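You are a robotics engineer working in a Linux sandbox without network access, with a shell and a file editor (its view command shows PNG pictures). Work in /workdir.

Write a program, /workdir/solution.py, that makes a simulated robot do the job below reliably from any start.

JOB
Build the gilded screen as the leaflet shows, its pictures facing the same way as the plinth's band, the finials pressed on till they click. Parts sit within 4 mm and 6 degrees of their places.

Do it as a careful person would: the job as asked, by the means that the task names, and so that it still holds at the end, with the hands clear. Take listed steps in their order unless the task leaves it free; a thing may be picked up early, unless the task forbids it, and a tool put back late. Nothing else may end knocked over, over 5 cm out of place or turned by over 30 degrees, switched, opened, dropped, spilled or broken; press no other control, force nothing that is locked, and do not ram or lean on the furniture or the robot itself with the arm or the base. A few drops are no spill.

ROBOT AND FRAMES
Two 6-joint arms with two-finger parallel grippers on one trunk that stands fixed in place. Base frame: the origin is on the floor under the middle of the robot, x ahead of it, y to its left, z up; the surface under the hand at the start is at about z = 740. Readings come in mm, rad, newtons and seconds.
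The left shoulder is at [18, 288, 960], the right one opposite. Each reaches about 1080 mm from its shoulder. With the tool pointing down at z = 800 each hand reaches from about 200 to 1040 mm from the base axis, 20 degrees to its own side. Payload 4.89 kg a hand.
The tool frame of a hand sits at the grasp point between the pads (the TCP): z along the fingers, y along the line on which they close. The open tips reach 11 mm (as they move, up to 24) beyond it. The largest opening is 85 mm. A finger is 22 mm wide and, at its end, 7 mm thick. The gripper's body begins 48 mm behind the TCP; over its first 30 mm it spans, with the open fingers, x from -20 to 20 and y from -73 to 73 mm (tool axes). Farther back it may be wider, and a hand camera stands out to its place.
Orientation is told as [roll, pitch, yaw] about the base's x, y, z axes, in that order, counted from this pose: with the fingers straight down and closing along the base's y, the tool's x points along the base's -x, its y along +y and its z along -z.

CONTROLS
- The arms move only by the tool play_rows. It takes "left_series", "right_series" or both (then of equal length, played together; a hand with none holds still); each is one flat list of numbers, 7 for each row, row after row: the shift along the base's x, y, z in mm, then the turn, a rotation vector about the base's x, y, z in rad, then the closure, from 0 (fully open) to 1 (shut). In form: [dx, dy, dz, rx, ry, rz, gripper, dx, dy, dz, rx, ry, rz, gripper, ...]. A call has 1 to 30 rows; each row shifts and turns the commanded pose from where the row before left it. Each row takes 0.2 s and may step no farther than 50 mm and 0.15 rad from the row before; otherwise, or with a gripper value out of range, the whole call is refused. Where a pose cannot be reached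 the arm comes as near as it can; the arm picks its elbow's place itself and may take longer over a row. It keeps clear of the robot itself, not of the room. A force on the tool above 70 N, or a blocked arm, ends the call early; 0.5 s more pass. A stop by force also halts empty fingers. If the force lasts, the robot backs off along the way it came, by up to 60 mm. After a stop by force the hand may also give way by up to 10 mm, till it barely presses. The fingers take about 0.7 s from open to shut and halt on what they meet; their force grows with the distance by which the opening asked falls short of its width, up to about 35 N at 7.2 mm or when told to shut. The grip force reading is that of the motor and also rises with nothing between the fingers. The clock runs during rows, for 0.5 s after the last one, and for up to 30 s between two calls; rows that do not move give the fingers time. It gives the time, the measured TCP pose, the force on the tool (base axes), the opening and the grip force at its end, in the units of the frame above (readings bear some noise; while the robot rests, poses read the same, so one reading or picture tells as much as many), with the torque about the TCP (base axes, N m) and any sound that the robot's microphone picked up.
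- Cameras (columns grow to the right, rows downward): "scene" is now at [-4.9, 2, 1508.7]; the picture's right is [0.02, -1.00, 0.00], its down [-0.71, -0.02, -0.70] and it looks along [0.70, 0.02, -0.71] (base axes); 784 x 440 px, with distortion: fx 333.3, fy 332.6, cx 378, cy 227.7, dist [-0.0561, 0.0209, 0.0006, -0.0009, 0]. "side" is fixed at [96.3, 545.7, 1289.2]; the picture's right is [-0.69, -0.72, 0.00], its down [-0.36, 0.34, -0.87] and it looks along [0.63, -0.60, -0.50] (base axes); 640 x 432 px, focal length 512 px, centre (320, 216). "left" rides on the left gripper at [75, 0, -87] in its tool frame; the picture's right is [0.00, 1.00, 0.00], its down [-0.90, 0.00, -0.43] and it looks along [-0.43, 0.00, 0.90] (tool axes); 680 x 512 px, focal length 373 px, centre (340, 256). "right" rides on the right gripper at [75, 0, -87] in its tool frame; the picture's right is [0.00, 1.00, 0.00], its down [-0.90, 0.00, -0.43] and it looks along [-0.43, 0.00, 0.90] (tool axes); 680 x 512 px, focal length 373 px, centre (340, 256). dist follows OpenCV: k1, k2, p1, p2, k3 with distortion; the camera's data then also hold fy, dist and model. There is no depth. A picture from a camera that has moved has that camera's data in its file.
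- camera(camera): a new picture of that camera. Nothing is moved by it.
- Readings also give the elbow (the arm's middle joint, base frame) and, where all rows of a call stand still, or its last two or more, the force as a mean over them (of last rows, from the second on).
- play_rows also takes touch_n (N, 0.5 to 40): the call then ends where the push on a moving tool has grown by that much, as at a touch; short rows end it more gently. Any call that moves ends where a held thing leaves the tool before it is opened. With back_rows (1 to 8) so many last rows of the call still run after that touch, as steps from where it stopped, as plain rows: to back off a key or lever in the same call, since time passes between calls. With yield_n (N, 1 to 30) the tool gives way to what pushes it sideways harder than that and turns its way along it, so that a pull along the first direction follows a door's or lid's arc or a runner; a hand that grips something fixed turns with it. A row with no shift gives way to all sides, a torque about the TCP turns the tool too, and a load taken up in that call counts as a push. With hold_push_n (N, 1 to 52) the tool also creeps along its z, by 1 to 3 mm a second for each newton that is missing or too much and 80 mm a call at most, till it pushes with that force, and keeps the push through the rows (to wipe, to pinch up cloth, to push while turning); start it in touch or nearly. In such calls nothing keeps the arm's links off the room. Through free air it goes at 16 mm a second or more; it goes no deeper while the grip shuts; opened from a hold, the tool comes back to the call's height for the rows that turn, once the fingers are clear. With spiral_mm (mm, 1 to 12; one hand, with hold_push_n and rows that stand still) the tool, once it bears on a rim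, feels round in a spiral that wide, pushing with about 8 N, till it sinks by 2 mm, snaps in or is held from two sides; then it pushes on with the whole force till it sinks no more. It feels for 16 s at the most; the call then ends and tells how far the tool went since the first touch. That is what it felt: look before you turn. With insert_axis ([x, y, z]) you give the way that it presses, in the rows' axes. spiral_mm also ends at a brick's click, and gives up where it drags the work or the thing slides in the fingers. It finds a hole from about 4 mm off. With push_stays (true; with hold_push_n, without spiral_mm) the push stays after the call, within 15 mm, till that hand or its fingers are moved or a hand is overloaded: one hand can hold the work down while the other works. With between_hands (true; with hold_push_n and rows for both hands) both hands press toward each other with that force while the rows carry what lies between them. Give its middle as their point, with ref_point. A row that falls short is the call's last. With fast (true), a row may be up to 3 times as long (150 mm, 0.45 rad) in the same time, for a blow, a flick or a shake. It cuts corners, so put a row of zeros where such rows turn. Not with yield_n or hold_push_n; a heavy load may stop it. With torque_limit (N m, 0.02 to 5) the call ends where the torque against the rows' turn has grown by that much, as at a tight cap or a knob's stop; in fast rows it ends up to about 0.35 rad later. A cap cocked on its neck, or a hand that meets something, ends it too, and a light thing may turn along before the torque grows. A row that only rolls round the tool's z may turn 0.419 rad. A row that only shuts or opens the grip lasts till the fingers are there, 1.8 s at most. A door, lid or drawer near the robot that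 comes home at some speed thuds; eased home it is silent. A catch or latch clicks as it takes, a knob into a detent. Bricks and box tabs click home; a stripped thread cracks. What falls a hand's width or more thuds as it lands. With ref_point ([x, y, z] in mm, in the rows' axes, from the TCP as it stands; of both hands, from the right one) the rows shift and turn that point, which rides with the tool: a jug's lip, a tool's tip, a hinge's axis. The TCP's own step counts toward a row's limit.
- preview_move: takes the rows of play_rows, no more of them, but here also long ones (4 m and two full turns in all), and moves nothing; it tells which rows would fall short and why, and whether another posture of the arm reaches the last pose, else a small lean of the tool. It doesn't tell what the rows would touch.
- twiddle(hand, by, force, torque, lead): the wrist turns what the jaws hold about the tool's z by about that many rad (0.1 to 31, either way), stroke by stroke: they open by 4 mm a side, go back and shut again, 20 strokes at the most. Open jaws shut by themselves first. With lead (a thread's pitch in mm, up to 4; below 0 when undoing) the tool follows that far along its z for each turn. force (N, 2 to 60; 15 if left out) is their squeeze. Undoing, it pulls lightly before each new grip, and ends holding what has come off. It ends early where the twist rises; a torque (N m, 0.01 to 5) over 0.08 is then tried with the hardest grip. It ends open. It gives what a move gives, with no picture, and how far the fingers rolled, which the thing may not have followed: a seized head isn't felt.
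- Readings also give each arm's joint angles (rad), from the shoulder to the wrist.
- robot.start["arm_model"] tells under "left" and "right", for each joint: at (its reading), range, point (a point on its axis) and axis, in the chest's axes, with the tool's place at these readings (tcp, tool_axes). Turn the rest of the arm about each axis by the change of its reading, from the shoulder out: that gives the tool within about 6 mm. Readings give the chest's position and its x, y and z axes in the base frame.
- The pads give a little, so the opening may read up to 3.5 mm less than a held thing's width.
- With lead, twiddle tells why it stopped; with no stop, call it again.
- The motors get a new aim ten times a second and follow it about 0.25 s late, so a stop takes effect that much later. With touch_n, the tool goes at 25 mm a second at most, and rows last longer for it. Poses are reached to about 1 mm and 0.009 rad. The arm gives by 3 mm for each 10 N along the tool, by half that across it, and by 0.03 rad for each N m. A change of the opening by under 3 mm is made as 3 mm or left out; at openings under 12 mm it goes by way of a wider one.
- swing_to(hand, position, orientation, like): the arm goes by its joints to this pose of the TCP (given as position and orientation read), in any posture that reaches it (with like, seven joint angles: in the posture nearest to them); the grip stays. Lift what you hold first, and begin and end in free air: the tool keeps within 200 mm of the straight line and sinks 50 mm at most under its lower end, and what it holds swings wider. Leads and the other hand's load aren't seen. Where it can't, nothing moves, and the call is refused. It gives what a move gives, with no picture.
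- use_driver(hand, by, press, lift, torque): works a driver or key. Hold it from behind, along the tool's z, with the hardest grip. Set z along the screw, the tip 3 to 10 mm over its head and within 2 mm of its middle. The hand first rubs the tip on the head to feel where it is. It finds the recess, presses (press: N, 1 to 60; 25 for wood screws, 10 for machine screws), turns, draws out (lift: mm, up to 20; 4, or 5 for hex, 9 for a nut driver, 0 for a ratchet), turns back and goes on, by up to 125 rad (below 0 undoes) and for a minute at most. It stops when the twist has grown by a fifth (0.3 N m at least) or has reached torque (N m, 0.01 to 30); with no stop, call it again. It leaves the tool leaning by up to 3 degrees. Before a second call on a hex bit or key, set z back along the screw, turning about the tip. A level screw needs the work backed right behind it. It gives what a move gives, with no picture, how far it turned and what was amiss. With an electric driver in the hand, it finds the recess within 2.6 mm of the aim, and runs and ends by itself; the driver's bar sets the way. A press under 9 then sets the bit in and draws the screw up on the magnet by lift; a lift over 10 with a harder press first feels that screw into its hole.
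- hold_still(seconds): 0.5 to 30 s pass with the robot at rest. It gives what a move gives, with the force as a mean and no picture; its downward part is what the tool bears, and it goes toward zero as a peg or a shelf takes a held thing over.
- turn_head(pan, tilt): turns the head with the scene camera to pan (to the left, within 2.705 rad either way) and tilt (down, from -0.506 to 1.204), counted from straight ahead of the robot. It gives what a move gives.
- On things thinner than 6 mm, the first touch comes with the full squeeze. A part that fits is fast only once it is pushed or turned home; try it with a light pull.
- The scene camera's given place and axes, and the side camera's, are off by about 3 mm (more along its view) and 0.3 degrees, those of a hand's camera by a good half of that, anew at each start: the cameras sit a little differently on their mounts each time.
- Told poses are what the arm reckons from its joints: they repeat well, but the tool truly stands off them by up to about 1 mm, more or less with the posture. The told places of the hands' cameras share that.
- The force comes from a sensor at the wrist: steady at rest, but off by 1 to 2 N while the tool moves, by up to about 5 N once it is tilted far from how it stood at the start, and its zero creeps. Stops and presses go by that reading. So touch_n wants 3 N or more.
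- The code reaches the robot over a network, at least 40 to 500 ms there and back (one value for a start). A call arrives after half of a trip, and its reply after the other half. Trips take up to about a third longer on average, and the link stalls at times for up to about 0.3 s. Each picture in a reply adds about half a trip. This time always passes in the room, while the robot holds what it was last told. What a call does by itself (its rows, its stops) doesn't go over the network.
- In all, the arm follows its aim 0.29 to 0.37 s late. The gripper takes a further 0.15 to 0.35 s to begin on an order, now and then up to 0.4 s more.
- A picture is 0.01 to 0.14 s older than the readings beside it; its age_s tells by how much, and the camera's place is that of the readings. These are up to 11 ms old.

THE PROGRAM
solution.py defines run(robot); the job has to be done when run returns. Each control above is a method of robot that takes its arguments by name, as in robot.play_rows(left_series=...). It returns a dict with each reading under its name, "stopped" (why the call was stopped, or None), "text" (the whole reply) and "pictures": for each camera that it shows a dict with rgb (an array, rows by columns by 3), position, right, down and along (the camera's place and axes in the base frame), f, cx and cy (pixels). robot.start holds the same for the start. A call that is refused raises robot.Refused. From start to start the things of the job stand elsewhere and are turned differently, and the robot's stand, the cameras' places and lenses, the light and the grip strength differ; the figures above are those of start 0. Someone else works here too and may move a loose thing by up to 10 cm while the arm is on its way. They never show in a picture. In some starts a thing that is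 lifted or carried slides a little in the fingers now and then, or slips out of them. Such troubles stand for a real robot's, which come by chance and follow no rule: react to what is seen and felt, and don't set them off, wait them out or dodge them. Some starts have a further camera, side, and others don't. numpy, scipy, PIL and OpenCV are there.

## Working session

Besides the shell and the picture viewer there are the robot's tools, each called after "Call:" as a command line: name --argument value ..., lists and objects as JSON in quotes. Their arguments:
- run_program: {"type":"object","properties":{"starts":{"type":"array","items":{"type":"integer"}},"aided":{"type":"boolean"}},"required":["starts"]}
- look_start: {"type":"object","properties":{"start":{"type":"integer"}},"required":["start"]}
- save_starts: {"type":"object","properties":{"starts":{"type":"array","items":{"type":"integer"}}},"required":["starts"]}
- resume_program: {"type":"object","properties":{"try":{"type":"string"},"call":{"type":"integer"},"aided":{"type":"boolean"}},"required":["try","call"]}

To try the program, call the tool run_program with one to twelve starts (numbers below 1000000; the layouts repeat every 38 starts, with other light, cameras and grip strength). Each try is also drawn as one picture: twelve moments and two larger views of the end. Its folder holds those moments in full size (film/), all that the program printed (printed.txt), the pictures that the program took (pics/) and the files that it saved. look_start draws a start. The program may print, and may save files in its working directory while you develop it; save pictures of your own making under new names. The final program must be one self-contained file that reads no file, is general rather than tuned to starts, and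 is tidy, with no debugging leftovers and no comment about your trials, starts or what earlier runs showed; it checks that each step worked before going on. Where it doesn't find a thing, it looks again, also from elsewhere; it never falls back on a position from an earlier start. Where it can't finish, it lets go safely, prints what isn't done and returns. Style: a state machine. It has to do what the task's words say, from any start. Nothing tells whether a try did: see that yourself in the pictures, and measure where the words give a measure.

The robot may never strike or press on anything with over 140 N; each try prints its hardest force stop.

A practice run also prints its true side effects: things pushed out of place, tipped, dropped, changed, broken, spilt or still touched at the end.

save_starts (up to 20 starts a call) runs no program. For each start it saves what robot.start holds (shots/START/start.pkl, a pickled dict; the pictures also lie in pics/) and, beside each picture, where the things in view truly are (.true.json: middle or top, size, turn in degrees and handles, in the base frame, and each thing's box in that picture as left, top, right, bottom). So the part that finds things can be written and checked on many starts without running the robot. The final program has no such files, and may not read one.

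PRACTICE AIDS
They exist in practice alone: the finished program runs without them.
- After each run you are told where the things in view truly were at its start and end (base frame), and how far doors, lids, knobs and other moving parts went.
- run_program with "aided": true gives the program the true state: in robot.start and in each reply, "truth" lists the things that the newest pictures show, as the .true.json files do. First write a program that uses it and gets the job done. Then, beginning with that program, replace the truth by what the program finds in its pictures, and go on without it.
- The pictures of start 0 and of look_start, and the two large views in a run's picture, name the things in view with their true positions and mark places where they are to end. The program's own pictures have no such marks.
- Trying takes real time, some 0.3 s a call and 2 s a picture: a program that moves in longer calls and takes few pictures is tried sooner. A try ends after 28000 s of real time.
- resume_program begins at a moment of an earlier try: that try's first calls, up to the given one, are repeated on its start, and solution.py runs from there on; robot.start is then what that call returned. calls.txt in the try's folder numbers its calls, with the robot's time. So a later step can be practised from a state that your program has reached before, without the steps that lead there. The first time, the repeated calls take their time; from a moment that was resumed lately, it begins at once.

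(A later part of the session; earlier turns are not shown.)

```bash
cd /workdir && cat src/g_scene.py src/h_plan.py
```

```text
# ------------------------------------------------------------------ finding things

def find_plinth(view):
    """Where a picture from afar most likely shows the plinth, and how well it matches there."""
    cells = np.array([650, 0, 740 - TABLE_TOP]) + lattice((X, 350, 5), (Y, 500, 5))
    cells = cells[view.sees(cells)]
    view.neutral = (0.08, 0.08, np.median(view.tint[..., 2]) + 0.2)
    share = np.mean([view.shows('dark', cells + shift) for shift in lattice((X, 25, 25), (Y, 25, 25))], 0)
    guesses = []
    for tile in tiles(cells[share > 0.4], 120):
        frames = [pose(tile.mean(0), yaw * Z) for yaw in np.arange(-1.56, 1.57, 0.06)]
        guesses.append(scan(PLINTH, frames, tile - tile.mean(0), [view], 3)[0][1])
    fits = [refine(PLINTH, guess, [view], [8, 8, 1, 1e-3, 1e-3, 0.05]) for guess in guesses]
    return max(fits, key=lambda fit: fit[1], default=(None, 0))


def inward(points, support):
    """How far points lie within the outline of an upright box, seen from above."""
    middle, half = support
    return (half - np.abs(points - middle[:3, 3]))[..., :2].min(-1)


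def tiles(points, size):
    """The points, sorted into squares."""
    _, labels = np.unique(np.floor(points[:, :2] / size), axis=0, return_inverse=True)
    return [points[labels.ravel() == label] for label in range(labels.max(initial=-1) + 1)]


def best_views(views, shape, frame, solids, most):
    """The views that show the most of a shape."""
    points = apply(frame, np.vstack([corners(shape.hull), shape.hull[0][0][:3, 3]]))
    middle = points.mean(0)
    worth = [view.sees(points, solids).mean() ** 2 / norm(middle - view.eye) for view in views]
    return [views[i] for i in np.argsort(worth)[::-1][:most] if worth[i] > 0.2 * max(worth)]


def paint_share(kind, frame, views, solids, unseen=1):
    """The share of a part's painted faces that the views show in the right paint, if they show any."""
    right = seen = 0
    for view, (paint, points, normal) in itertools.product(views, kind.paints):
        points = apply(frame, points)
        keep = view.sees(points, solids)
        if normal is not None:
            keep &= unit(view.eye - points) @ (frame[:3, :3] @ normal) > 0.2
        if keep.any():
            right, seen = right + view.shows(paint, points[keep]).sum(), seen + keep.sum()
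    return right / seen if seen else unseen


def convincing(kind, quality, paint):
    """Whether edges and paint together show a part; a small one matches by chance more easily."""
    return paint > 0.15 and quality > 0.32 + 3 / kind.radius + 0.45 * max(0.7 - paint, 0)


def close_in(kind, shape, frame, views, solids, sigma, axes, steps):
    """Scans for a part round a pose with ever finer steps, up to twice sigma along and about the axes."""
    extent = 2 * np.array(sigma, float)
    levers, axes = kind.levers(frame, axes), axes[:3, :3].T
    for step in steps:
        shifts = lattice(*((axis, most, step) for axis, most in zip(axes, extent)))
        turns = [0 * X] + [side * size * axis for axis, lever, most in zip(axes, levers, extent[3:])
                           for size in np.arange(1, most * lever / step + 0.3) * step / lever for side in (-1, 1)]
        frames = [about(frame, kind.centre, turn) for turn in turns]
        found = scan(shape, frames, shifts, views, 0.6 * step, solids, pull=0.003)
        frame = max(found, key=lambda entry: entry[0] - 0.05 * norm(turn_between(frame, entry[1])))[1]
        extent = np.minimum(extent, np.r_[[1.2 * step] * 3, 2.2 * step / levers])
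    return frame


def polish(kind, shape, frame, views, solids, sigma, axes=UPRIGHT):
    """The best fit of a part within about twice sigma of a pose, and the share of its edges that match."""
    centre = apply(frame, kind.centre)
    step = 2.2 * np.mean([norm(view.eye - centre) / view.focal[0] for view in views])
    starts = [frame] + [close_in(kind, shape, frame, views, solids, sigma, axes, steps)
                        for steps in ((step, step), (2 * step, 1.5 * step, step))]
    fits = [refine(shape, start, views, sigma, solids, axes, kind.centre) for start in starts]
    return max(fits, key=lambda fit: fit[1] - 0.4 * norm(turn_between(frame, fit[0])[:2]))


def best_polish(kind, frame, views, solids, sigmas, axes):
    """Fits a part within narrower and wider bounds; a fit farther off has to match better."""
    fits = [polish(kind, kind.shape, frame, views, solids, sigma, axes) for sigma in sigmas]
    return max(fits, key=lambda fit: fit[1] - min(0.01 * kind.moved(frame, fit[0]), 0.08))


def fit_resting(part, views, solids, level, upright, may_lean=True):
    """Fits a part that rests somewhere; it is taken to lean only if that matches clearly better."""
    kind, shape, frame = part.kind, part.shape, part.pose
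    sigma, tilt = kind.sigma(frame, level, upright), kind.righting(frame)
    flat, quality = frame, -1
    if norm(tilt) < (0.5 if kind is FINIAL else 0.2):
        flat, quality = polish(kind, shape, about(frame, kind.centre, tilt), views, solids,
                               sigma * (1, 1, 1, 0.03, 0.03, 1))
    if may_lean:
        leaning, match = polish(kind, shape, frame, views, solids, sigma)
        if match > quality + 0.08:
            return kind.unrolled(leaning), match
    return kind.unrolled(flat), quality


def triangulate(rivals, views, solids, reach):
    """The rival that the last view shows best, and the views shifted by the few mm by which they miss it."""
    frame, _ = max((fit_resting(rival, views[-1:], solids, reach, 3) for rival in rivals), key=lambda fit: fit[1])
    part = Part(rivals[0].kind, frame, rivals[0].holder)
    frames = [fit_resting(part, [view], solids, 4, 4)[0] for view in views[:-1]] + [frame]
    centres = [apply(frame, part.kind.centre) for frame in frames]
    sights = [unit(centre - view.eye) for centre, view in zip(centres, views)]
    across = [np.eye(3) - np.outer(sight, sight) for sight in sights]
    depth = (sum(sights[-1] @ flat @ (centre - centres[-1]) for flat, centre in zip(across, centres))
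             / (sights[-1] @ sum(across) @ sights[-1] + 0.02))
    part, views = Part(part.kind, shifted(frames[-1], depth * sights[-1]), part.holder), list(map(copy.copy, views))
    for view, flat, centre in zip(views, across, centres):
        miss = flat @ (part.centre - centre)
        if norm(miss) < 6:
            view.camera = shifted(view.camera, miss)
    return part, views


def fit_each(part, views, solids, level, upright):
    """Fits a resting part; returns how well the worst view matches, and the pose as the last view has it."""
    frame, _ = fit_resting(part, views, solids, level, upright)
    frames, matches = zip(*(refine(part.shape, frame, [view], [0.7] * 3 + [1e-3] * 3, solids, reaches=(3, 2, 1.5))
                            for view in views))
    return min(matches), frames[-1]


class Body:
    """A shape at a pose in a joint fit; sigma bounds how it may move about its pivot."""

    def __init__(self, shape, frame, blockers, sigma, pivot=None):
        self.shape, self.frame, self.blockers, self.sigma = shape, frame, blockers, sigma
        self.pivot = frame if pivot is None else pivot

    def moved(self, change):
        return self.pivot @ nudge(change) @ inverse(self.pivot) @ self.frame


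def lock_on(view, bodies):
    """Shifts a camera across its view till the bodies' outlines lie on the picture's edges.

    Tells whether the picture shows enough of them for that; if not, the camera stays.
    A far shift has to match clearly better than a near one.
    """
    right, down = view.camera[:3, :2].T
    shifts, total = lattice((right, 27, 0.75), (down, 27, 0.75)), 0
    for body in bodies:
        points, normals = view.outline(body.shape, body.frame, body.blockers)
        total = total + view.score(apply(body.frame, points), normals, shifts, 0.6)
    total = total * np.interp(np.linalg.norm(shifts, axis=1), (9, 13), (1, 0.75))
    best = shifts[total.argmax()]
    locked = total.max() > total[np.linalg.norm(shifts - best, axis=1) > 3].max() + 15
    if locked:
        view.camera = shifted(view.camera, -best)
    return locked


def fit_together(views, bodies):
    """Fits cameras and bodies to each other; returns the bodies' poses and how well each matches."""
    count = len(bodies)
    terms = [(view, body.shape, in_sight(view.eye, body.frame[:3, 3], body.shape.reach, body.blockers),
              lambda change, b=b, v=v: inverse(views[v].camera @ nudge(change[6 * (count + v):][:6]))
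              @ bodies[b].moved(change[6 * b:][:6]))
             for b, body in enumerate(bodies) for v, view in enumerate(views)]
    sigma = [body.sigma for body in bodies] + [view.doubt for view in views]
    change, matches = adjust(terms, np.ravel(sigma), (3, 3, 2, 2, 1.5, 1.5))
    change, matches = change.reshape(-1, 6), matches.reshape(count, -1, 2).sum(1)
    for view, step in zip(views, change[count:]):
        view.camera = view.camera @ nudge(step)
    return [body.moved(step) for body, step in zip(bodies, change)], matches[:, 0] / (matches[:, 1] + 5)


class Part:
    """A loose part: where it was last seen, in what holder, and how well it matched."""

    def __init__(self, kind, frame, holder=(), quality=0.0):
        self.kind, self.pose, self.holder, self.quality = kind, frame, list(holder), quality

    @property
    def shape(self):
        return self.kind.shape.within(self.holder)

    @property
    def hull(self):
        return placed(self.pose, self.kind.shape.hull)

    @property
    def centre(self):
        return apply(self.pose, self.kind.centre)


class Scene:
    """The jig with its slots, holders and leaflet, and the loose parts that are not in a hand."""

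    def __init__(self, jig):
        self.jig, self.seen_from = jig, UPRIGHT
        self.steps = leaflet_steps()
        self.holders = []
        self.leaflet = placed(jig, [box((0, 110), (-330, 330), (0, 320), pose((135, 0, TABLE_TOP), 0.4 * Y))])
        self.parts = []

    def built(self, *kinds):
        """The filled slots, of these kinds or of all."""
        return [slot for step in self.steps for slot in step if slot.filled and (slot.kind in kinds or not kinds)]

    def next_slots(self):
        """The empty slots of the first step that is not complete."""
        empty = ([slot for slot in step if not slot.filled] for step in self.steps)
        return next(filter(None, empty), [])

    def solids(self, *without, holders=True):
        """Boxes round all that stands on the board or the table, except for some parts or slots."""
        return (placed(self.jig, PLINTH.cores) + (self.holders if holders else [])
                + [solid for part in self.parts if part not in without for solid in part.hull]
                + [solid for slot in self.built() if slot not in without
                   for solid in placed(self.jig @ slot.seat, slot.kind.shape.hull)])

    def obstacles(self, *without):
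        return self.solids(*without) + placed(self.jig, [BOARD, TABLE] + CLUTTER) + self.leaflet

    def ground(self, middle=(-40, 40, 0), reach=(260, 520)):
        """Points on which a part may rest: on the table, the board or the plinth."""
        flat = np.array(middle) * (1, 1, 0) + lattice((X, reach[0], 3), (Y, reach[1], 3))
        layers, free = [], np.ones(len(flat), bool)
        for height, support in ((0, PLINTH.hull[0]), (BOARD_TOP, BOARD), (TABLE_TOP, TABLE)):
            layers.append(flat[free & (inward(flat, support) > -3)] + height * Z)
            free &= inward(flat, support) < 3
        points = apply(self.jig, np.vstack(layers))
        return points[distance_to(points + 20 * Z, self.leaflet) > -3]

    def heights(self, part):
        """How high the points of a part lie over the table, the board or the plinth."""
        points = apply(inverse(self.jig) @ part.pose, part.kind.shape.points)
        floor = np.full(len(points), TABLE_TOP)
        for height, support in ((BOARD_TOP, BOARD), (0, PLINTH.hull[0])):
            floor[inward(points, support) > 2] = height
        return points[:, 2] - floor

    def sunk(self, part):
        """How deep a part seems to reach into the table, the board or the plinth."""
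        points = apply(inverse(self.jig) @ part.pose, part.kind.shape.points)
        return -distance_to(points, [TABLE, BOARD, PLINTH.hull[0]]).min()

    def settled(self, part):
        """The part's pose, cleared of the few mm by which it seems to float above or sink into its support."""
        heights = [height for height in self.heights(part) if abs(height) < 4]
        return part.pose if part.holder else raised(part.pose, -min(heights, default=0))

    def free_spots(self):
        """Places on the board in front of the plinth, the freest first."""
        points = apply(self.jig, spots((-110, 0, BOARD_TOP), (X, 20, 20), (Y, 320, 40)))
        freedom = np.minimum(distance_to(points, self.solids()), 70) - 0.02 * np.abs(points[:, 1])
        return points[np.argsort(-freedom)]

    def find_jig(self, views):
        """Fits the plinth to pictures from nearby; tells whether they show it."""
        frames = [self.jig @ spin(Z, yaw) for yaw in np.arange(-4, 5) * 0.02]
        solids = self.solids()[len(PLINTH.cores):]
        frame = scan(PLINTH, frames, lattice((X, 24, 2), (Y, 24, 2)), views, 1.6, solids)[0][1]
        frame, quality = refine(PLINTH, frame, views, [3, 3, 3, 1e-4, 1e-4, 0.02], solids)
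        if quality > 0.3:
            self.move_jig(frame)
            self.seen_from = UPRIGHT
        return quality > 0.3

    def move_jig(self, frame):
        """Notes the jig's pose; where the board has been pushed, what rests on it has gone along."""
        if apart(self.jig, frame) > 6:
            way = frame @ inverse(self.jig)
            for part in self.parts:
                if inward(apply(inverse(self.jig), part.centre), BOARD) > 0:
                    part.pose = way @ part.pose
            self.holders = placed(way, self.holders)
        self.jig = frame

    def board_tint(self, views, default):
        """The colour in which these views show the bare board."""
        board = apply(self.jig, spots((-110, 0, BOARD_TOP), (X, 40, 10), (Y, 380, 10)))
        tints = [tint for view in views for tint in sample(view.tint, view.project(board))[view.sees(board)]]
        return np.median(tints, 0) if len(tints) > 50 else default

    def find_leaflet(self, views):
        frames = [self.jig @ pose((170, 0, TABLE_TOP + 7), yaw * Z) @ spin(Y, lean)
                  for yaw in np.arange(-5, 6) * 0.04 for lean in (0.42, 0.5, 0.58)]
        shifts = lattice((self.jig[:3, 0], 50, 5), (self.jig[:3, 1], 140, 4))
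        frame = scan(LEAFLET, frames, shifts, views, 5, self.solids())[0][1]
        frame, quality = refine(LEAFLET, frame, views, [10, 10, 5, 0.01, 0.1, 0.05], reaches=(8, 6, 4, 3, 2))
        if quality > 0.35:
            self.leaflet = placed(frame, LEAFLET.hull)

    def guesses(self, kind, rest, views, ground):
        """Rough poses wherever the views show the telling paint, the likeliest first."""
< truncated lines 294-389 >
...HT
        if lock_on(views[0], bodies):
            self.seen_from = told
        elif apart(told, self.seen_from) < 100:
            views[0].doubt = 0.15 * views[0].doubt
        fit_together(views, bodies)
        frame, axes = (frame, UPRIGHT) if tool is None else (views[0].camera @ inverse(told) @ frame, tool)
        frame, _ = best_polish(kind, frame, views, solids, sigmas, axes)
        bodies.append(Body(kind.shape, frame, solids, sigmas[0], pose(apply(frame, kind.centre), axes[:3, :3])))
        frames, quality = fit_together(views, bodies)
        joint = apply(self.jig, slot.joint)
        offsets = [apply(frames[1 + others.index(other)] @ inverse(self.jig @ other.seat), joint) - joint
                   for other in slot.anchors]
        seat = shifted(self.jig @ slot.seat, np.mean(offsets or [0 * X], 0) * (1, 1, 0))
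        drift = told @ inverse(views[0].camera)
        level = pose(apply(drift, joint), turn_between(UPRIGHT, drift) * Z) @ pose(-joint)
        self.move_jig(raised(level @ self.jig, -level[2, 3]))
        for view in views:
            view.camera = level @ view.camera
        return level @ frames[-1], level @ seat, quality[-1]


# ------------------------------------------------------------------ choosing grasps

HOVER = 12.0
# Where no grasp has room, the fingers may feel their way in with so much less clearance.
SQUEEZE = 3.0
COST_LIMIT = 12.0


def tight(room):
    """The cost of having only so many mm to spare."""
    return 2 / (1 + room) if room >= 0 else np.inf


def lean_costs(tools):
    """The cost of leaning the tool; one that points upward is ruled out."""
    down = -tools[..., 2, 2]
    return np.where(down > -0.1, 0.6 * np.arccos(np.clip(down, -1, 1)) ** 2, np.inf)


def unlike(options, most):
    """The cheapest of some (cost, leg, ...), no two of them with much the same grasp."""
    kept = []
    for option in sorted((option for option in options if option[0] < np.inf), key=lambda option: option[0]):
        hand, tool = option[1].hand, option[1].grasp.tool
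        rivals = [leg.grasp.tool for _, leg, *_ in kept if leg.hand is hand]
        if len(rivals) < most and all(apart(tool, rival) > 30 or norm((tool - rival)[:3, 3]) > 12 for rival in rivals):
            kept.append(option)
    return kept


class Leg:
    """One hand's share in moving a part: its grasp, and how far it opens to take the part.

    A hand that gets the part from the other one meets it at the part's pose meeting.
    """

    def __init__(self, hand, grasp, opening=None, squeeze=0):
        self.hand, self.grasp, self.opening, self.squeeze = hand, grasp, opening, squeeze
        self.meeting = None


class Plan:
    """How a part gets into a slot.

    legs:  the hands that hold it in turn
    twin:  the turn with which the part goes into its seat; None if it is only laid down elsewhere
    sink:  how far above the seat it is let go
    """

    def __init__(self, cost, part, slot, legs, twin, sink):
        self.cost, self.part, self.slot, self.legs = cost, part, slot, legs
        self.twin, self.sink = twin, sink


class Planner:
    """Weighs the ways to bring one part into one slot."""

    def __init__(self, hands, scene, part, slot, squeeze=0):
        self.hands, self.scene, self.part, self.slot = hands, scene, part, slot
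        self.kind, self.obstacles, self.squeeze = part.kind, scene.obstacles(part), squeeze
        self.neighbours = [(middle, half - squeeze) for middle, half in self.obstacles]
        self.rest, self.seat = scene.settled(part), scene.jig @ slot.seat
        self.tools = np.array([grasp.tool for grasp in self.kind.grasps])
        self.costs = np.array([grasp.cost for grasp in self.kind.grasps])
        self.pick_costs = self.costs + lean_costs(self.rest @ self.tools)

    def seat_costs(self, tools):
        """The cost of each tool's lean at the seat, and of a camera that sees the joint from too high."""
        tools = self.seat @ tools
        sight = tools[..., :3, :3] @ CAMERA + tools[..., :3, 3] - apply(self.scene.jig, self.slot.joint)
        return lean_costs(tools) + 0.8 * np.maximum(unit(sight)[..., 2] - 0.5, 0)

    def take(self, hand, grasp):
        """The cost of picking the part up with a grasp, and the leg that does it."""
        tool, around = self.rest @ grasp.tool, self.neighbours + placed(self.rest, self.kind.shape.hull)
        room = hand.room(tool, grasp.width, self.neighbours)
        if room >= 0 and hand.room(raised(tool, 40), grasp.width, self.neighbours) >= 0:
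            for extra, cost in ((22, 0), (14, 0.4), (9, 1.0), (5, 2.0)):
                opening = min(grasp.width + extra, WIDEST)
                way = hand.least_room([back(tool, far) for far in (0, 12, STANDOFF, CLEAR)], opening, around)
                if way >= 0:
                    cost += hand.stretch(back(tool, STANDOFF)) + hand.wariness(tool)
                    return cost + tight(room) + tight(way), Leg(hand, grasp, opening, self.squeeze)
        return np.inf, None

    def put(self, hand, grasp, twin):
        """The cost of setting the part in with a grasp, and how far it then has to sink by itself."""
        tool, top = self.seat @ twin @ grasp.tool, self.kind.stroke + HOVER
        opening = min(grasp.width + RELEASE, WIDEST)
        if hand.room(raised(tool, top), grasp.width, self.obstacles) < 0:
            return np.inf, None
        for sink in range(0, self.kind.sinks + 1, 2):
            low = raised(tool, sink)
            if hand.room(low, opening, self.obstacles) >= (1 if sink else 0):
                down = [raised(tool, height) for height in np.linspace(sink, top, 5)]
                away = [back(low, far) for far in (0, 15, STANDOFF, CLEAR)]
                seated = self.obstacles + placed(self.seat, self.kind.shape.hull)
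                room = min(hand.least_room(down, grasp.width, self.obstacles), hand.least_room(away, opening, seated))
                return 0.06 * sink + 2 * tight(room) + hand.stretch(raised(tool, top)), sink
        return np.inf, None

    def direct(self, limit):
        """The best plan under a cost limit by which one hand takes the part and sets it in, or None."""
        twins, best = self.kind.twins, None
        costs = self.pick_costs[:, None] + self.seat_costs(np.array(twins) @ self.tools[:, None])
        for index in np.argsort(costs.min(1)):
            if costs[index].min() + 0.6 >= limit:
                break
            for hand in self.hands:
                taking, leg = self.take(hand, self.kind.grasps[index])
                for turn in np.argsort(costs[index]):
                    cost = costs[index, turn] + taking
                    if cost + 0.6 >= limit:
                        break
                    putting, sink = self.put(hand, leg.grasp, twins[turn])
                    if cost + putting < limit:
                        limit = cost + putting
                        best = Plan(limit, self.part, self.slot, [leg], twins[turn], sink)
        return best

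    def from_hand(self, hand):
        """The best plan for the part as a hand now holds it, or None."""
        leg, plans = Leg(hand, Grasp(inverse(hand.grip), hand.opening, 0)), []
        for twin in self.kind.twins:
            cost, sink = self.put(hand, leg.grasp, twin)
            cost += self.seat_costs(twin @ leg.grasp.tool)
            if cost < np.inf:
                plans.append(Plan(cost, self.part, self.slot, [leg], twin, sink))
        return min(plans, key=lambda plan: plan.cost) if plans else self.relay([(0, [leg])])

    def starts(self):
        """Some good ways to pick the part up, as (cost, legs), the best first."""
        options = [(cost + taking, leg)
                   for grasp, cost in zip(self.kind.grasps, self.pick_costs) if cost < 9
                   for hand in self.hands for taking, leg in [self.take(hand, grasp)]]
        return [(cost, [leg]) for cost, leg in unlike(options, 12)]

    def aside(self):
        """A plan that only takes the part out of a tight spot, or None."""
        return next((Plan(cost, self.part, self.slot, legs, None, 0) for cost, legs in self.starts), None)

    def relay(self, starts):
        """The best plan that goes on from one of some (cost, legs) with one or two hand-overs, or None."""
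        if not starts or self.kind is FINIAL:
            return None
        options = [(cost + putting, Leg(hand, grasp), sink)
                   for grasp, cost in zip(self.kind.grasps, self.costs + self.seat_costs(self.tools)) if cost < 4
                   for hand in self.hands for putting, sink in [self.put(hand, grasp, UPRIGHT)]]
        ends = [(cost, leg.hand, Grasp(inverse(twin) @ leg.grasp.tool, leg.grasp.width, 0), twin, sink)
                for cost, leg, sink in unlike(options, 20) for twin in self.kind.twins]
        return self.last_pass(starts, ends) or self.last_pass(self.middle_pass(starts), ends)

    def middle_pass(self, starts):
        """Some good ways to go on from the best starts with a hand-over, as (cost, legs)."""
        grasps = [grasp for grasp in self.kind.grasps if grasp.cost < 2.3]
        options = [(cost + grasp.cost + passing, leg, legs)
                   for cost, legs in starts[:3] for grasp in grasps[::1 + len(grasps) // 400]
                   for passing, leg in [self.pass_on(legs[-1], grasp)]]
        return [(cost, legs + [leg]) for cost, leg, legs in unlike(options, 20)]

    def last_pass(self, starts, ends):
        """The best plan that joins a start to a grasp that can set the part in, or None."""
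        pairs = [(first + last, legs, grasp, twin, sink) for first, legs in starts
                 for last, hand, grasp, twin, sink in ends if hand is not legs[-1].hand]
        best = None
        for cost, legs, grasp, twin, sink in sorted(pairs, key=lambda pair: pair[0]):
            if best and cost + 1 >= best.cost:
                break
            passing, leg = self.pass_on(legs[-1], grasp)
            if cost + passing < (best.cost if best else np.inf):
                best = Plan(cost + passing, self.part, self.slot, legs + [leg], twin, sink)
        return best

    def pass_on(self, giver, grasp):
        """The cost of passing the part to a grasp of the other hand, and the leg of that hand."""
        taker, room = Leg(giver.hand.other, grasp, min(grasp.width + 18, WIDEST)), np.inf
        for mover, opening, holder in ((taker, taker.opening, giver), (giver, giver.grasp.width + RELEASE, taker)):
            holding = gripper_boxes(holder.grasp.tool, holder.grasp.width)
            for far in (0, 15, STANDOFF, CLEAR):
                moving = gripper_boxes(back(mover.grasp.tool, far), opening)
                room = min(room, gaps(moving, holding).min() - HAND_GAP)
                if room < 0 or gaps(moving, self.kind.shape.hull).min() < 2:
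                    return np.inf, None
        for meeting in self.meetings(giver, taker):
            if all(self.meeting_room(meeting, *legs) >= 0 for legs in ((taker, giver), (giver, taker))):
                taker.meeting = meeting
                return 1 + 3 * tight(room), taker
        return np.inf, None

    def meetings(self, *legs):
        """Poses of the part over the board at which each hand comes from its own side, the best first."""
        left, right = (apply(leg.grasp.tool, (20, 0, -200)) for leg in sorted(legs, key=lambda leg: leg.hand.side))
        frame = facing(self.kind.centre, unit(left - right), self.kind.centre - (left + right) / 2)
        x, _, z = self.scene.jig[:3, 3]
        for height, dip, yaw, roll in itertools.product((130, 210, 290), (0.4, 0, 0.9, 1.4), (0, 0.4, -0.4),
                                                        (0, 0.4, -0.4)):
            place = (np.clip(x - 110, 520, 620), 0, z + height)
            turn = spin(Z, yaw) @ spin(Y, -dip) @ spin(X, roll) @ facing(0 * X, Y, -Z)
            yield pose(place) @ turn @ inverse(frame)

    def meeting_room(self, meeting, mover, holder):
        """How many mm one hand has to spare where it meets the other, and on its way there."""
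        tools = [back(meeting @ mover.grasp.tool, far) for far in (0, CLEAR)]
        other = holder.hand.boxes(meeting @ holder.grasp.tool, holder.grasp.width)
        room = mover.hand.least_room(tools, WIDEST, self.obstacles) - 12
        if room < 0:
            return room
        arms = [solid for tool in tools for solid in mover.hand.arm.boxes(tool)]
        return min(room, gaps(arms, other).min() - 20, gaps(placed(meeting, self.kind.shape.hull), self.obstacles).min() - 20)


def best_plan(planners):
    """The plan for the first slot that has one, given each slot's planners; else one that moves a part aside."""
    for rivals in planners:
        plan = None
        for planner in rivals:
            plan = planner.direct(plan.cost if plan else COST_LIMIT) or plan
        for planner in rivals:
            plan = plan or planner.relay(planner.starts)
        if plan:
            return plan
    return next(filter(None, (planner.aside() for rivals in planners for planner in rivals)), None)


def resting_pose(hand, scene):
    """A pose of the tool at which its part lies on a free spot, steadily if that can be."""
    kind, obstacles = hand.part.kind, scene.obstacles()
    steady = [rest.frame @ twin @ inverse(hand.grip) for rest in kind.rests if not rest.holder for twin in kind.twins]
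    turns = sorted(steady, key=lambda tool: tool[2, 2])[:2] + [facing(0 * X, -Z, Y), facing(0 * X, unit(X - Z), Y)]
    for turn, spot, yaw in itertools.product(turns, scene.free_spots()[:20], (0, 1, -1, 2, -2, 3, -3, 4)):
        tool = pose(spot, yaw * np.pi / 4 * Z) @ pose(turn=turn[:3, :3])
        tips = corners(placed(tool, finger_boxes(hand.opening)))
        tool = raised(tool, spot[2] - np.vstack([apply(tool @ hand.grip, kind.shape.points), tips])[:, 2].min())
        above = raised(tool, 20)
        if min(hand.least_room([above, back(above, CLEAR)], WIDEST, obstacles), gaps(hand.load(above), obstacles).min()) > 12:
            return tool
    raise Trouble('there is no free spot')


def pressing_pose(hands, point, depth, obstacles):
    """The hand and pose with which one shut finger's end best presses a point down by depth."""
    options = []
    for hand, lean, yaw in itertools.product(hands, (0, 0.15, 0.3), np.arange(4) * QUARTER):
        along = np.sin(lean) * unit((point - hand.arm.base) * (1, 1, 0)) - np.cos(lean) * Z
        tool = facing(point, along, heading(yaw)) @ pose((0, -3.75, -finger_tip(0)))
        room = hand.least_room([raised(tool, STANDOFF), tool, raised(tool, -depth)], 0, obstacles)
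        options.append((min(room, 10) - 10 * lean - abs(hand.arm.twist(tool)), hand, tool, room))
    _, hand, tool, room = max(options, key=lambda option: option[0])
    if room < -2:
        raise Trouble('no hand can come down on the part')
    return hand, tool
```

```bash
cd /workdir && cat src/d_parts.py src/z_dev.py; cat lg.sh tr.sh
```

```text
# ------------------------------------------------------------------ the kit

# The jig's frame lies in the middle of the plinth's top; the band faces its -x.
PITCH = 82.0
POST_YS = PITCH * np.array([-1.5, -0.5, 0.5, 1.5])
BAY_YS = PITCH * np.array([-1.0, 0.0, 1.0])
BOARD_TOP, TABLE_TOP = -30.0, -42.0


def frame_marks(corner, first, second, step=2.0):
    """The four sides of a rectangle."""
    corners = np.array(corner, float) + np.array([0 * first, first, first + second, second, 0 * first])
    return np.vstack([line(a, b, step) for a, b in zip(corners, corners[1:])])


def spots(middle, *ranges):
    return np.array(middle, float) + lattice(*ranges)


PLINTH = Shape([box((-50, 50), (-150, 150), (BOARD_TOP, 0))],
               marks=[frame_marks((-8.6, y - 6.1, 0), 17.2 * X, 12.2 * Y, 1.2) for y in POST_YS]
               + [frame_marks((-50, -140, -20), 280 * Y, 16 * Z, 8)],
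               cores=[box((x - 12, x + 12), (y - 19, y + 19), (BOARD_TOP, BOARD_TOP + 6))
                      for x in (-48, 48) for y in (-141, 141)])
BOARD = box((-168, 130), (-395, 400), (TABLE_TOP - 100, BOARD_TOP))
UNSEEN_POSTS = box((40, 130), (-395, 400), (BOARD_TOP, 160))
CLUTTER = [box((-130, 130), (y, 1200), (TABLE_TOP, TABLE_TOP + height)) for y, height in ((465, 55), (495, 115))]
UNSEEN = box((350, 1500), (-1200, 1200), (0, 960))
TABLE = box((-600, 900), (-1200, 1200), (TABLE_TOP - 100, TABLE_TOP))
LEAFLET = Shape(marks=[frame_marks((0, -210, 0), 420 * Y, 297 * Z, 8)],
                hull=[box((-12, 110), (-228, 228), (-30, 315))])


class Grasp:
    """A pose of the tool in a part's frame, with the part's width there and a cost."""

    def __init__(self, tool, width, cost):
        self.tool, self.width, self.cost = tool, width, cost


def pinch(closing, width, anchors, bites, cost=0.0, count=24):
    """Grasps that close along one axis of a part, coming from all round that axis.

    Each anchor is (point, cost); each bite is (how far the tips reach past the point, how far
    the point lies beside the pads' middle, cost).
    """
    first = -Z if abs(closing[2]) < 0.5 else X
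    grasps = []
    for angle, side, (point, far), (depth, aside, poor) in itertools.product(
            np.arange(count) * 2 * np.pi / count, (1, -1), anchors, bites):
        tool = facing(point, apply(spin(closing, angle), first), side * closing)
        grasps.append(Grasp(tool @ pose((aside, 0, depth - finger_tip(width))), width, cost + far + poor))
    return grasps


class Rest:
    """A way in which a part stands or lies, with a point of it that then shows a telling paint."""

    def __init__(self, turn, height, paint, key, holder=(), fallen=False):
        self.frame = shifted(turn, -apply(turn, key))
        self.key_height = height - self.frame[2, 3]
        self.paint, self.holder, self.fallen = paint, list(holder), fallen
        self.doubt = 0.1 if fallen else -0.05 if holder else 0


class Kind:
    """One sort of part, in the frame that it has in the finished screen.

    paints:  (paint, points, normal) of its faces
    rests:   the ways in which it can stand or lie, the usual one first
    twins:   the turns that leave it looking the same
    stroke:  how far above its seat it first meets what takes it
    sinks:   how far it may slide down its grooves by itself where the hand can't follow
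    peek:    how far in front of its slot it is first held, since it hides the slot from its hand
    """

    def __init__(self, name, count, shape, paints, rests, grasps, twins, stroke, sinks=0, peek=0):
        self.name, self.count, self.shape, self.paints = name, count, shape, paints
        self.rests, self.grasps, self.twins = rests, grasps, twins
        self.stroke, self.sinks, self.peek = stroke, sinks, peek
        self.two_faced = any(normal is None or normal[0] > 0 for _, _, normal in paints)
        self.centre = shape.hull[0][0][:3, 3]
        self.radius = norm(shape.hull[0][1])
        points = corners(shape.hull)
        self.sole = points[points[:, 2] < points[:, 2].min() + 1]

    def lookalikes(self, frame):
        """A pose and those that look much the same from afar."""
        if self is FINIAL:
            return [about(frame, self.centre, turn * np.pi / 4 * Z) for turn in range(8)]
        if self is RAIL:
            rolled = [about(frame, self.centre, side * QUARTER * frame[:3, 1]) for side in (-1, 1)]
            return [frame, max(rolled, key=lambda other: other[2, 2])]
        return [frame]

    def rolls(self, frame):
        return self is FINIAL and abs(frame[2, 2]) < 0.7

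    def unrolled(self, frame):
        """The same pose, but with its y level if the part looks the same however it is rolled."""
        return facing(frame[:3, 3], frame[:3, 2], cross(Z, frame[:3, 2])) if self.rolls(frame) else frame

    def righting(self, frame):
        """The smallest turn after which the part would rest on a level surface."""
        if self.rolls(frame):
            return unit(cross(Z, frame[:3, 2])) * (FINIAL_LEAN - angle_between(frame[:3, 2], Z))
        up = max(frame[:3, :3].T, key=lambda axis: abs(axis[2]))
        return cross(up, Z) * np.sign(up[2])

    def levers(self, frame, axes):
        """How far the part reaches out from each of three axes through its centre."""
        arms = (corners(self.shape.hull) - self.centre) @ frame[:3, :3].T
        return np.array([np.linalg.norm(np.cross(arms, axis), axis=1).max() for axis in axes[:3, :3].T])

    def sigma(self, frame, level, upright):
        """Bounds on shifts and turns for a part whose ends are unsure by so many mm."""
        turns = np.array([upright, upright, level]) / self.levers(frame, UPRIGHT)
        return np.array([level, level, upright, *np.minimum(turns, 0.15)])

    def slack(self, scale):
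        """Bounds on how the part may have slid between the pads, along and about the tool's axes."""
        rocking = 0.06 if self is FINIAL else 0.01
        return np.array([3 * scale, 0.5, 3 * scale, rocking, 0.06 * scale, rocking])

    def moved(self, first, second):
        """How far the ends of the part have moved between two poses; a finial may have rolled."""
        points = [(0, 0, 0), (0, 0, 35)] if self is FINIAL else corners(self.shape.hull)
        return np.linalg.norm(apply(first, points) - apply(second, points), axis=1).max()


UPRIGHT, HALF_TURN = np.eye(4), spin(Z, np.pi)
ON_BACK, ON_FACE, ON_SIDE = spin(Y, QUARTER), spin(Y, -QUARTER), spin(X, QUARTER)
FINIAL_LEAN = 1.484
LOW_BITES = [(0, 0), (4, 0.5), (-4, 0.5)]


def bites(*depths):
    """Bites of these depths, the first being the best, in the pads' middle or beside it."""
    return [(depth, aside, 0.4 * rank + cost) for rank, depth in enumerate(depths)
            for aside, cost in LOW_BITES]


def post():
    flanges = [box(side * np.array(x), (-11, 11), z) for side in (-1, 1)
               for x, z in (((4.7, 11), (0, 124)), ((7, 11), (124, 130)))]
    shape = Shape(flanges + [box((-4.7, 4.7), (-6, 6), (0, 130)), box((-8, 8), (-5.5, 5.5), (-20, 0))],
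                  [Lathe([(130, 0), (130, 4), (156, 4), (160, 2.2), (160, 0)], count=10)],
                  [line((x, y, 6), (x, y, 125), 4) for x in (-11, 11) for y in (-6.25, 6.25)],
                  hull=[box((-11, 11), (-11, 11), (0, 130)), box((-4, 4), (-4, 4), (130, 160)),
                        box((-8, 8), (-5.5, 5.5), (-20, 0))])
    paints = [('gilt', spots((0, 0, 146), (Z, 8, 4)), None)]
    paints += [('gilt', spots((11 * side, 0, 70), (Z, 45, 15)), side * X) for side in (-1, 1)]
    anchors = [((0, 0, z), cost) for z, cost in ((116, 0), (100, 1), (65, 2), (30, 3))]
    return Kind('post', 4, shape, paints,
                [Rest(UPRIGHT, 26, 'gilt', (-11, 0, 45), [box((-17, 17), (-28, 28), (-26, 0))]),
                 *(Rest(turn, 11, 'gilt', (0, 0, 146), fallen=True) for turn in (ON_BACK, ON_SIDE))],
                pinch(X, 22, anchors, bites(20, 9)) + pinch(Y, 22, anchors, bites(20, 9), 1.0),
                [UPRIGHT, HALF_TURN], stroke=20)


def panel(name, count, paint, height, stroke, sinks, stripes=(), rear='pale'):
    shape = Shape([box((-4, 4), (-34, 34), (0, height))],
                  marks=[line((-4, y, 2), (-4, y, height - 2), 3) for y in (-32, 32)]
                  + [line((-4, -30, z), (-4, 30, z), 4) for z in stripes])
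    face = np.vstack([spots((-4, y, height / 2 + 4), (Z, height / 2 - 12, 4)) for y in (-27, 27)])
    top = [((0, y, height), abs(y) / 5) for y in (0, -6, 6)]
    grasps = (pinch(X, 8, top, [(20, 0, 0), (13, 0, 0.3), (10, 0, 0.8)], count=72)
              + pinch(X, 8, [((0, -22, height / 2), 0), ((0, 22, height / 2), 0), ((0, 0, 8), 0)],
                      [(10, 0, 0)], 2.0)
              + pinch(Y, 68, [((0, 0, z), 0) for z in (12, height / 2, height - 12)],
                      [(12, 0, 0), (2.8, 0, 1.0)], 2.0))
    key = (-4, 24, height - 13)
    return Kind(name, count, shape, [(paint, face, -X)] + [(paint, face * (-1, 1, 1), X)] * (rear == paint),
                [Rest(UPRIGHT, 4, paint, key, [box((-12, 12), (-42.5, 42.5), (-4, 12))]),
                 Rest(ON_BACK, 4, paint, key, fallen=True),
                 Rest(ON_FACE, 4, rear, (4, 0, height / 2), fallen=True)],
                grasps, [UPRIGHT], stroke, sinks)


def rail():
    shape = Shape([box((-9, 9), (-28, 28), (0, 16)), box((-4, 4), (-34, 34), (0, 16))],
                  marks=[circle(2, pose((x, y, 8), QUARTER * Y), 4) for x in (-9, 9)
                         for y in np.arange(-3, 4) * 7.5])
    along = [((0, y, 8), abs(y) / 8) for y in (0, -17, 17)]
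    paints = [('shiny', spots((6.5 * side, 0, 8 + 8 * up), (Y, 20, 10)), up * Z) for side in (-1, 1) for up in (-1, 1)]
    paints += [('shiny', spots((9 * side, 0, z), (Y, 20, 10)), side * X) for side in (-1, 1) for z in (3.5, 12.5)]
    paints += [('ruby', spots((9 * side, 0, 8), (Y, 22.5, 7.5)), side * X) for side in (-1, 1)]
    return Kind('rail', 3, shape, paints,
                [Rest(turn, height, 'shiny', (0, 0, 8))
                 for turn, height in ((UPRIGHT, 0), (ON_BACK, 9), (spin(X, 0.33), 8.5))],
                pinch(X, 18, along, bites(5.5, 2.5, -1)) + pinch(Z, 16, along, bites(6.5, 3, 0), 0.5)
                + pinch(Y, 68, along[:1], bites(5.5, 2.5, -1), 1.5),
                [UPRIGHT, HALF_TURN], stroke=90, sinks=22)


def beam():
    marks = [circle(4.55, pose((0, y, 18)), 14) for y in POST_YS]
    marks.append(frame_marks((-4.3, -12.25, 18), 8.6 * X, 24.5 * Y, 1.5))
    along = [((0, y, 9), abs(y) / 15) for y in (0, -15, 15, -40, 40, -70, 70)]
    return Kind('beam', 1, Shape([box((-14, 14), (-145, 145), (0, 18))], marks=marks),
                [('dark', spots((0, 0, 9) + 9 * side * Z, (X, 9, 9), (Y, 120, 30)), side * Z) for side in (-1, 1)],
                [Rest(UPRIGHT, 0, 'dark', (0, 22, 18)), Rest(ON_BACK, 14, 'gilt', (-14, 0, 9), fallen=True)],
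                pinch(X, 28, along, bites(6.5, 3.5, 0, -4.2)) + pinch(Z, 18, along, bites(11, 4), 0.5),
                [UPRIGHT, HALF_TURN], stroke=30, peek=45)


def finial():
    profile = [(0, 0), (0, 9), (12, 9), (15, 10.1), (18.5, 10.4), (21.5, 10.1), (26, 7.7), (30, 4.7), (35, 0)]
    shape = Shape(lathes=[Lathe(profile)], marks=[circle(4.1, UPRIGHT, 14)], cores=[box((-6, 6), (-6, 6), (0, 20))],
                  hull=[box((-9.5, 9.5), (-9.5, 9.5), (0, 27)), box((-4, 4), (-4, 4), (27, 35))])
    round_bites = [(8.7, 0, 0), (14, 0, 0.1), (6, 0, 0.8)] + [
        (depth, side * aside, cost) for depth, aside, cost in ((7, 2.5, 0.3), (6.2, 5, 0.7)) for side in (-1, 1)]
    grasps = [grasp for angle in np.arange(12) * np.pi / 12
              for grasp in pinch(heading(angle), 20.8, [((0, 0, 18), 0)], round_bites)]
    grasps += pinch(Z, 35, [((0, 0, 17.5), 0)], bites(8, 6) + [(6, 7, 1), (6, -7, 1)], 2.0)
    return Kind('finial', 4, shape, [('shiny', spots((0, 0, 15), (Z, 8, 8), (X, 4, 4), (Y, 4, 4)), None)],
                [Rest(spin(Y, FINIAL_LEAN), 9, 'gilt', (0, 0, 15)), Rest(UPRIGHT, 0, 'gilt', (0, 0, 15))],
                grasps, [spin(Z, angle) for angle in np.arange(24) * np.pi / 12], stroke=12)


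def crest():
    sun, tenon = pose((0, 0, 28.5), QUARTER * Y), box((-4, 4), (-12, 12), (-12, 0))
    turns = [sun @ spin(Z, angle) for angle in np.arange(12) * np.pi / 6]
    rays = [line(apply(turn, (12.5, 2.3 * side, face)), apply(turn, (20, 0.2 * side, face)))
            for turn in turns for side in (-1, 1) for face in (-4, 4)]
    shape = Shape([box((-4.5, 4.5), (-20, 20), (0, 7.5)), tenon], [Lathe([(-4, 0), (-4, 25), (4, 25), (4, 0)], sun, 60)],
                  rays, [box((-24, 24), (-6.4, 6.4), (-4, 4), turn) for turn in turns[:6]],
                  hull=[box((-4, 4), (-25, 25), (0, 53.5)), tenon])
    rim = circle(23, sun, 8)[:, :3]
    disc = [((0, 0, 28.5), 0)]
    return Kind('crest', 1, shape, [('gilt', rim, None)],
                [Rest(UPRIGHT, 17, 'gilt', (0, 0, 51), [box((-12, 12), (-21, 21), (-17, 0))]),
                 Rest(ON_BACK, 4, 'gilt', (0, 0, 51), fallen=True)],
                pinch(X, 8, disc, [(-3, 0, 0), (-12, 0, 1)]) + pinch(Y, 50, disc, [(2.8, 0, 0), (10, 0, 0)], 2.0),
                [UPRIGHT], stroke=12, peek=30)


POST, RAIL, BEAM, FINIAL, CREST = post(), rail(), beam(), finial(), crest()
GREEN = panel('green panel', 3, 'green', 40, stroke=130, sinks=40, stripes=(34, 36.5), rear='green')
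LILY, OLIVE, STAR = (panel(name, 1, paint, 73, stroke=74, sinks=0) for name, paint in (
    ('lily panel', 'red'), ('olive panel', 'gilt'), ('star panel', 'blue')))
KINDS = [POST, GREEN, LILY, STAR, OLIVE, CREST, BEAM, RAIL, FINIAL]


class Slot:
    """A place in the screen; its anchors are the slots of the parts that take this one."""

    def __init__(self, kind, y, z, anchors=()):
        self.kind, self.seat, self.anchors = kind, pose((0, y, z)), anchors
        self.joint = np.array([0, y, z + kind.stroke + kind.sole[0, 2]])
        self.filled = False


def leaflet_steps():
    """The slots, step by step as the leaflet shows them."""
    posts = [Slot(POST, y, 0) for y in POST_YS]
    top = Slot(BEAM, 0, 130, posts)
    greens, rails, pictures = ([Slot(kind, y, z, posts[i:i + 2]) for i, (y, kind) in enumerate(zip(BAY_YS, kinds))]
                               for z, kinds in ((0, [GREEN] * 3), (40, [RAIL] * 3), (56, [STAR, OLIVE, LILY])))
    finials = [Slot(FINIAL, y, 148, [anchor]) for y, anchor in zip(POST_YS, posts)]
    return [posts, greens, rails, pictures, [top], finials, [Slot(CREST, 0, 148, [top])]]


# ---- development layer: log, snapshots, recorder
import pickle, time, base64, traceback, sys
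LOG = []
def log(*a): LOG.append(' '.join(str(np.round(x, 1 if np.ndim(x) else 2).tolist()).replace(', ', ' ') if isinstance(x, (np.ndarray, float, np.floating)) else str(x) for x in a))
def rel(a, b):
    d = inverse(a) @ b
    return np.r_[d[:3, 3], np.degrees(Rotation.from_matrix(d[:3, :3]).as_rotvec())]
class Recorder:
    def __init__(self, robot):
        self.robot, self.start, self.Refused, self.replies, self.n, self.now = robot, robot.start, robot.Refused, [], 0, 0
    def __getattr__(self, name):
        def call(**kw):
            self.n += 1
            try: r = getattr(self.robot, name)(**kw)
            except self.Refused as e:
                self.replies.append(('refused', str(e))); log('   #%d REFUSED' % self.n, name, e); raise
            rec = dict(r)
            if rec.get('pictures'): rec['pictures'] = {k: {a: b for a, b in p.items() if a != 'rgb'} for k, p in rec['pictures'].items()}
            self.replies.append((name, rec)); self.now = r.get('time_s', self.now)
            if name == 'play_rows':
                side = 'left' if 'left_series' in kw else 'right'; rows = np.reshape(kw[side + '_series'], (-1, 7))
                extra = {k: v for k, v in kw.items() if 'series' not in k}
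                log('   #%d' % self.n, side[0], len(rows), 'rows', rows[:, :3].sum(0), extra or '', '->', np.array(r[side + '_position']), 'F', np.array(r[side + '_wrist_force']), 'w', r[side + '_width'], (r['stopped'] or '').replace('the force on the tool changed by as much as was asked', 'touch').split('; the commanded pose')[0],
                    {k: r[k] for k in r if 'sound' in k or 'heard' in k} or '')
            else: log('   #%d' % self.n, name, kw)
            return r
        return call
KN = {k.name: k for k in KINDS}
def snapshot(job):
    s = job.scene
    return dict(jig=s.jig, holders=s.holders, leaflet=s.leaflet, parts=[(p.kind.name, p.pose, p.holder, p.quality) for p in s.parts],
                filled=[[x.filled for x in st] for st in s.steps], hands=[(h.correction, h.neutral, h.asked) for h in job.hands], surveys=job.surveys,
                model=job.link.readings['arm_model'], readings={k: v for k, v in job.link.readings.items() if k not in ('pictures', 'truth')})
def restore(job, d):
    s = job.scene = Scene(d['jig']); s.holders, s.leaflet = d['holders'], d['leaflet']
    s.parts = [Part(KN[n], *a) for n, *a in d['parts']]
    for st, f in zip(s.steps, d['filled']):
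        for x, y in zip(st, f):
            x.filled = y
            if y: job.finished[x] = Plan(0, Part(x.kind, s.jig @ x.seat), x, [Leg(job.hands[0], x.kind.grasps[0], 40)], UPRIGHT, 0)
    for h in job.hands: h.grip = np.eye(4)
    for h, (c, n, a) in zip(job.hands, d['hands']): h.correction, h.neutral, h.asked = c, n, a
    job.surveys = d['surveys']
def traced(cls, name, after):
    f = getattr(cls, name)
    def g(self, *a, **k):
        before = copy.copy(a[0].pose) if name == 'follow' else None
        t = time.process_time(); r = f(self, *a, **k); after(self, a, r, before, time.process_time() - t); return r
    setattr(cls, name, g)
traced(Scene, 'follow', lambda s, a, r, b, t: log('  follow', a[0].kind.name, r, 'q', a[0].quality, rel(b, a[0].pose)))
traced(Scene, 'measure', lambda s, a, r, b, t: log('  measure', len(a[0]), 'q', r[2], 'off', min((rel(r[1] @ w, r[0]) * np.r_[np.diag(w)[:3], np.diag(w)[:3]].round() for w in (a[1].kind.twins if a[1].kind is not FINIAL else [UPRIGHT])), key=lambda d: np.abs(d[3:]).sum()) if a[1].kind is not FINIAL else np.r_[r[0][:3, 3] - r[1][:3, 3], np.degrees(r[0][:2, 2])], 'moved', rel(a[2], r[0]), 'anchor', rel(s.jig @ a[1].seat, r[1])[:2], 'jig', rel(np.eye(4), s.jig)[[0, 1, 2, 5]], '%.0fs' % t))
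_lo = lock_on
def lock_on(v, b):
    c = v.camera; r = _lo(v, b)
    if not r or norm((v.camera - c)[:3, 3]) > 3.5: log('  lock', r, (v.camera - c)[:3, 3])
    return r
traced(Scene, 'search', lambda s, a, r, b, t: log('  search', a[0].name, a[1][0].fallen if a[1] else '', [(apply(inverse(s.jig), p.centre).round().tolist(), round(float(p.quality), 2)) for p in s.parts if p.kind is a[0]], '%.0fs' % t))
_bp = best_polish
def best_polish(*a):
    r = _bp(*a)
    if not a[3]: log('  inhand q', r[1], rel(a[1], r[0]))
    return r
_ps = paint_share
def paint_share(*a, **k):
    r = _ps(*a, **k)
    if sys._getframe(1).f_code.co_name in ('height_over_seat', 'follow'): log('  paint', float(r))
    return r
_fp = find_plinth
def find_plinth(v):
    r = _fp(v); log('  plinth', r[1], r[0][:3, 3] if r[0] is not None else ''); return r
class Stop(Exception): pass
def run(robot):
    rec = Recorder(robot); snaps = {}; t0 = time.time()
    if RESUME:
        d = pickle.loads(base64.b64decode(RESUME)); rec.start = dict(d['readings'], **robot.start)
    job = Job(rec); said = []
    if RESUME: restore(job, d)
    if 'before' in globals(): before(job)
    def wrap(state):
        f = getattr(job, state.name.lower())
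        def g():
            log(state.name, 'call', rec.n, 't', rec.now, 'real', round(time.time() - t0))
            if state is State.CHOOSE:
                snaps[rec.n] = copy.deepcopy(snapshot(job))
                if len(job.scene.built()) >= STOP_AT: raise Stop
            try: r = f()
            except Trouble as e:
                log('  TROUBLE', e); said.append(state.name[:3] + ':' + (job.plan.slot.kind.name[:4] if job.plan else '')); raise
            if state in (State.CHOOSE, State.REPLAN) and job.plan and r in (State.APPROACH, State.CARRY, State.HAND_OVER):
                p = job.plan; log('  plan', p.slot.kind.name, p.slot.seat[1, 3], 'cost', p.cost, 'sink', p.sink, 'from', apply(inverse(job.scene.jig), p.part.centre), [(l.hand.side, l.grasp.width, l.opening, l.grasp.tool[:3, 3].round(1).tolist(), l.grasp.tool[:3, 2].round(2).tolist()) for l in p.legs])
            return r
        setattr(job, state.name.lower(), g)
    for state in State:
        if state is not State.DONE: wrap(state)
    global print
    say = print; print = lambda *a: log('  PRINT', *a)
    try:
        job.run(State.CHOOSE if RESUME else State.PREPARE)
    except Stop:
        if 'experiment' in globals():
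            try: experiment(job)
            except Exception: log(traceback.format_exc()); said.append('EXC')
    except Exception:
        log(traceback.format_exc()); said.append('EXC')
    print = say
    open('log.txt', 'w').write('\n'.join(LOG) + '\n'); pickle.dump(dict(snaps=snaps, replies=rec.replies, start={k: v for k, v in rec.start.items()}, resume=RESUME), open('rec.pkl', 'wb'))
    say('built', len(job.scene.built()) if job.scene else 0, 'calls', rec.n, 't', round(rec.now), 'real', round(time.time() - t0), 'cpu', round(time.process_time()), 'MB', __import__('resource').getrusage(0).ru_maxrss // 1024, *said[:12])
#!/bin/bash
# lg.sh RUN [pattern] : the log without calls
d=$(ls -d /workdir/runs/$1* | tail -1); grep -v "^   #" $d/log.txt | grep -E "${2:-.}" | cut -c1-${3:-200}
#!/bin/bash
# tr.sh RUN [before] [after] [max]: the log round the first troubles
d=$(ls -d /workdir/runs/$1 | tail -1); grep -v "PRINT While\|  paint" $d/log.txt | grep -m${4:-1} -B${2:-14} -A${3:-6} "TROUBLE" | cut -c1-${5:-190}
```

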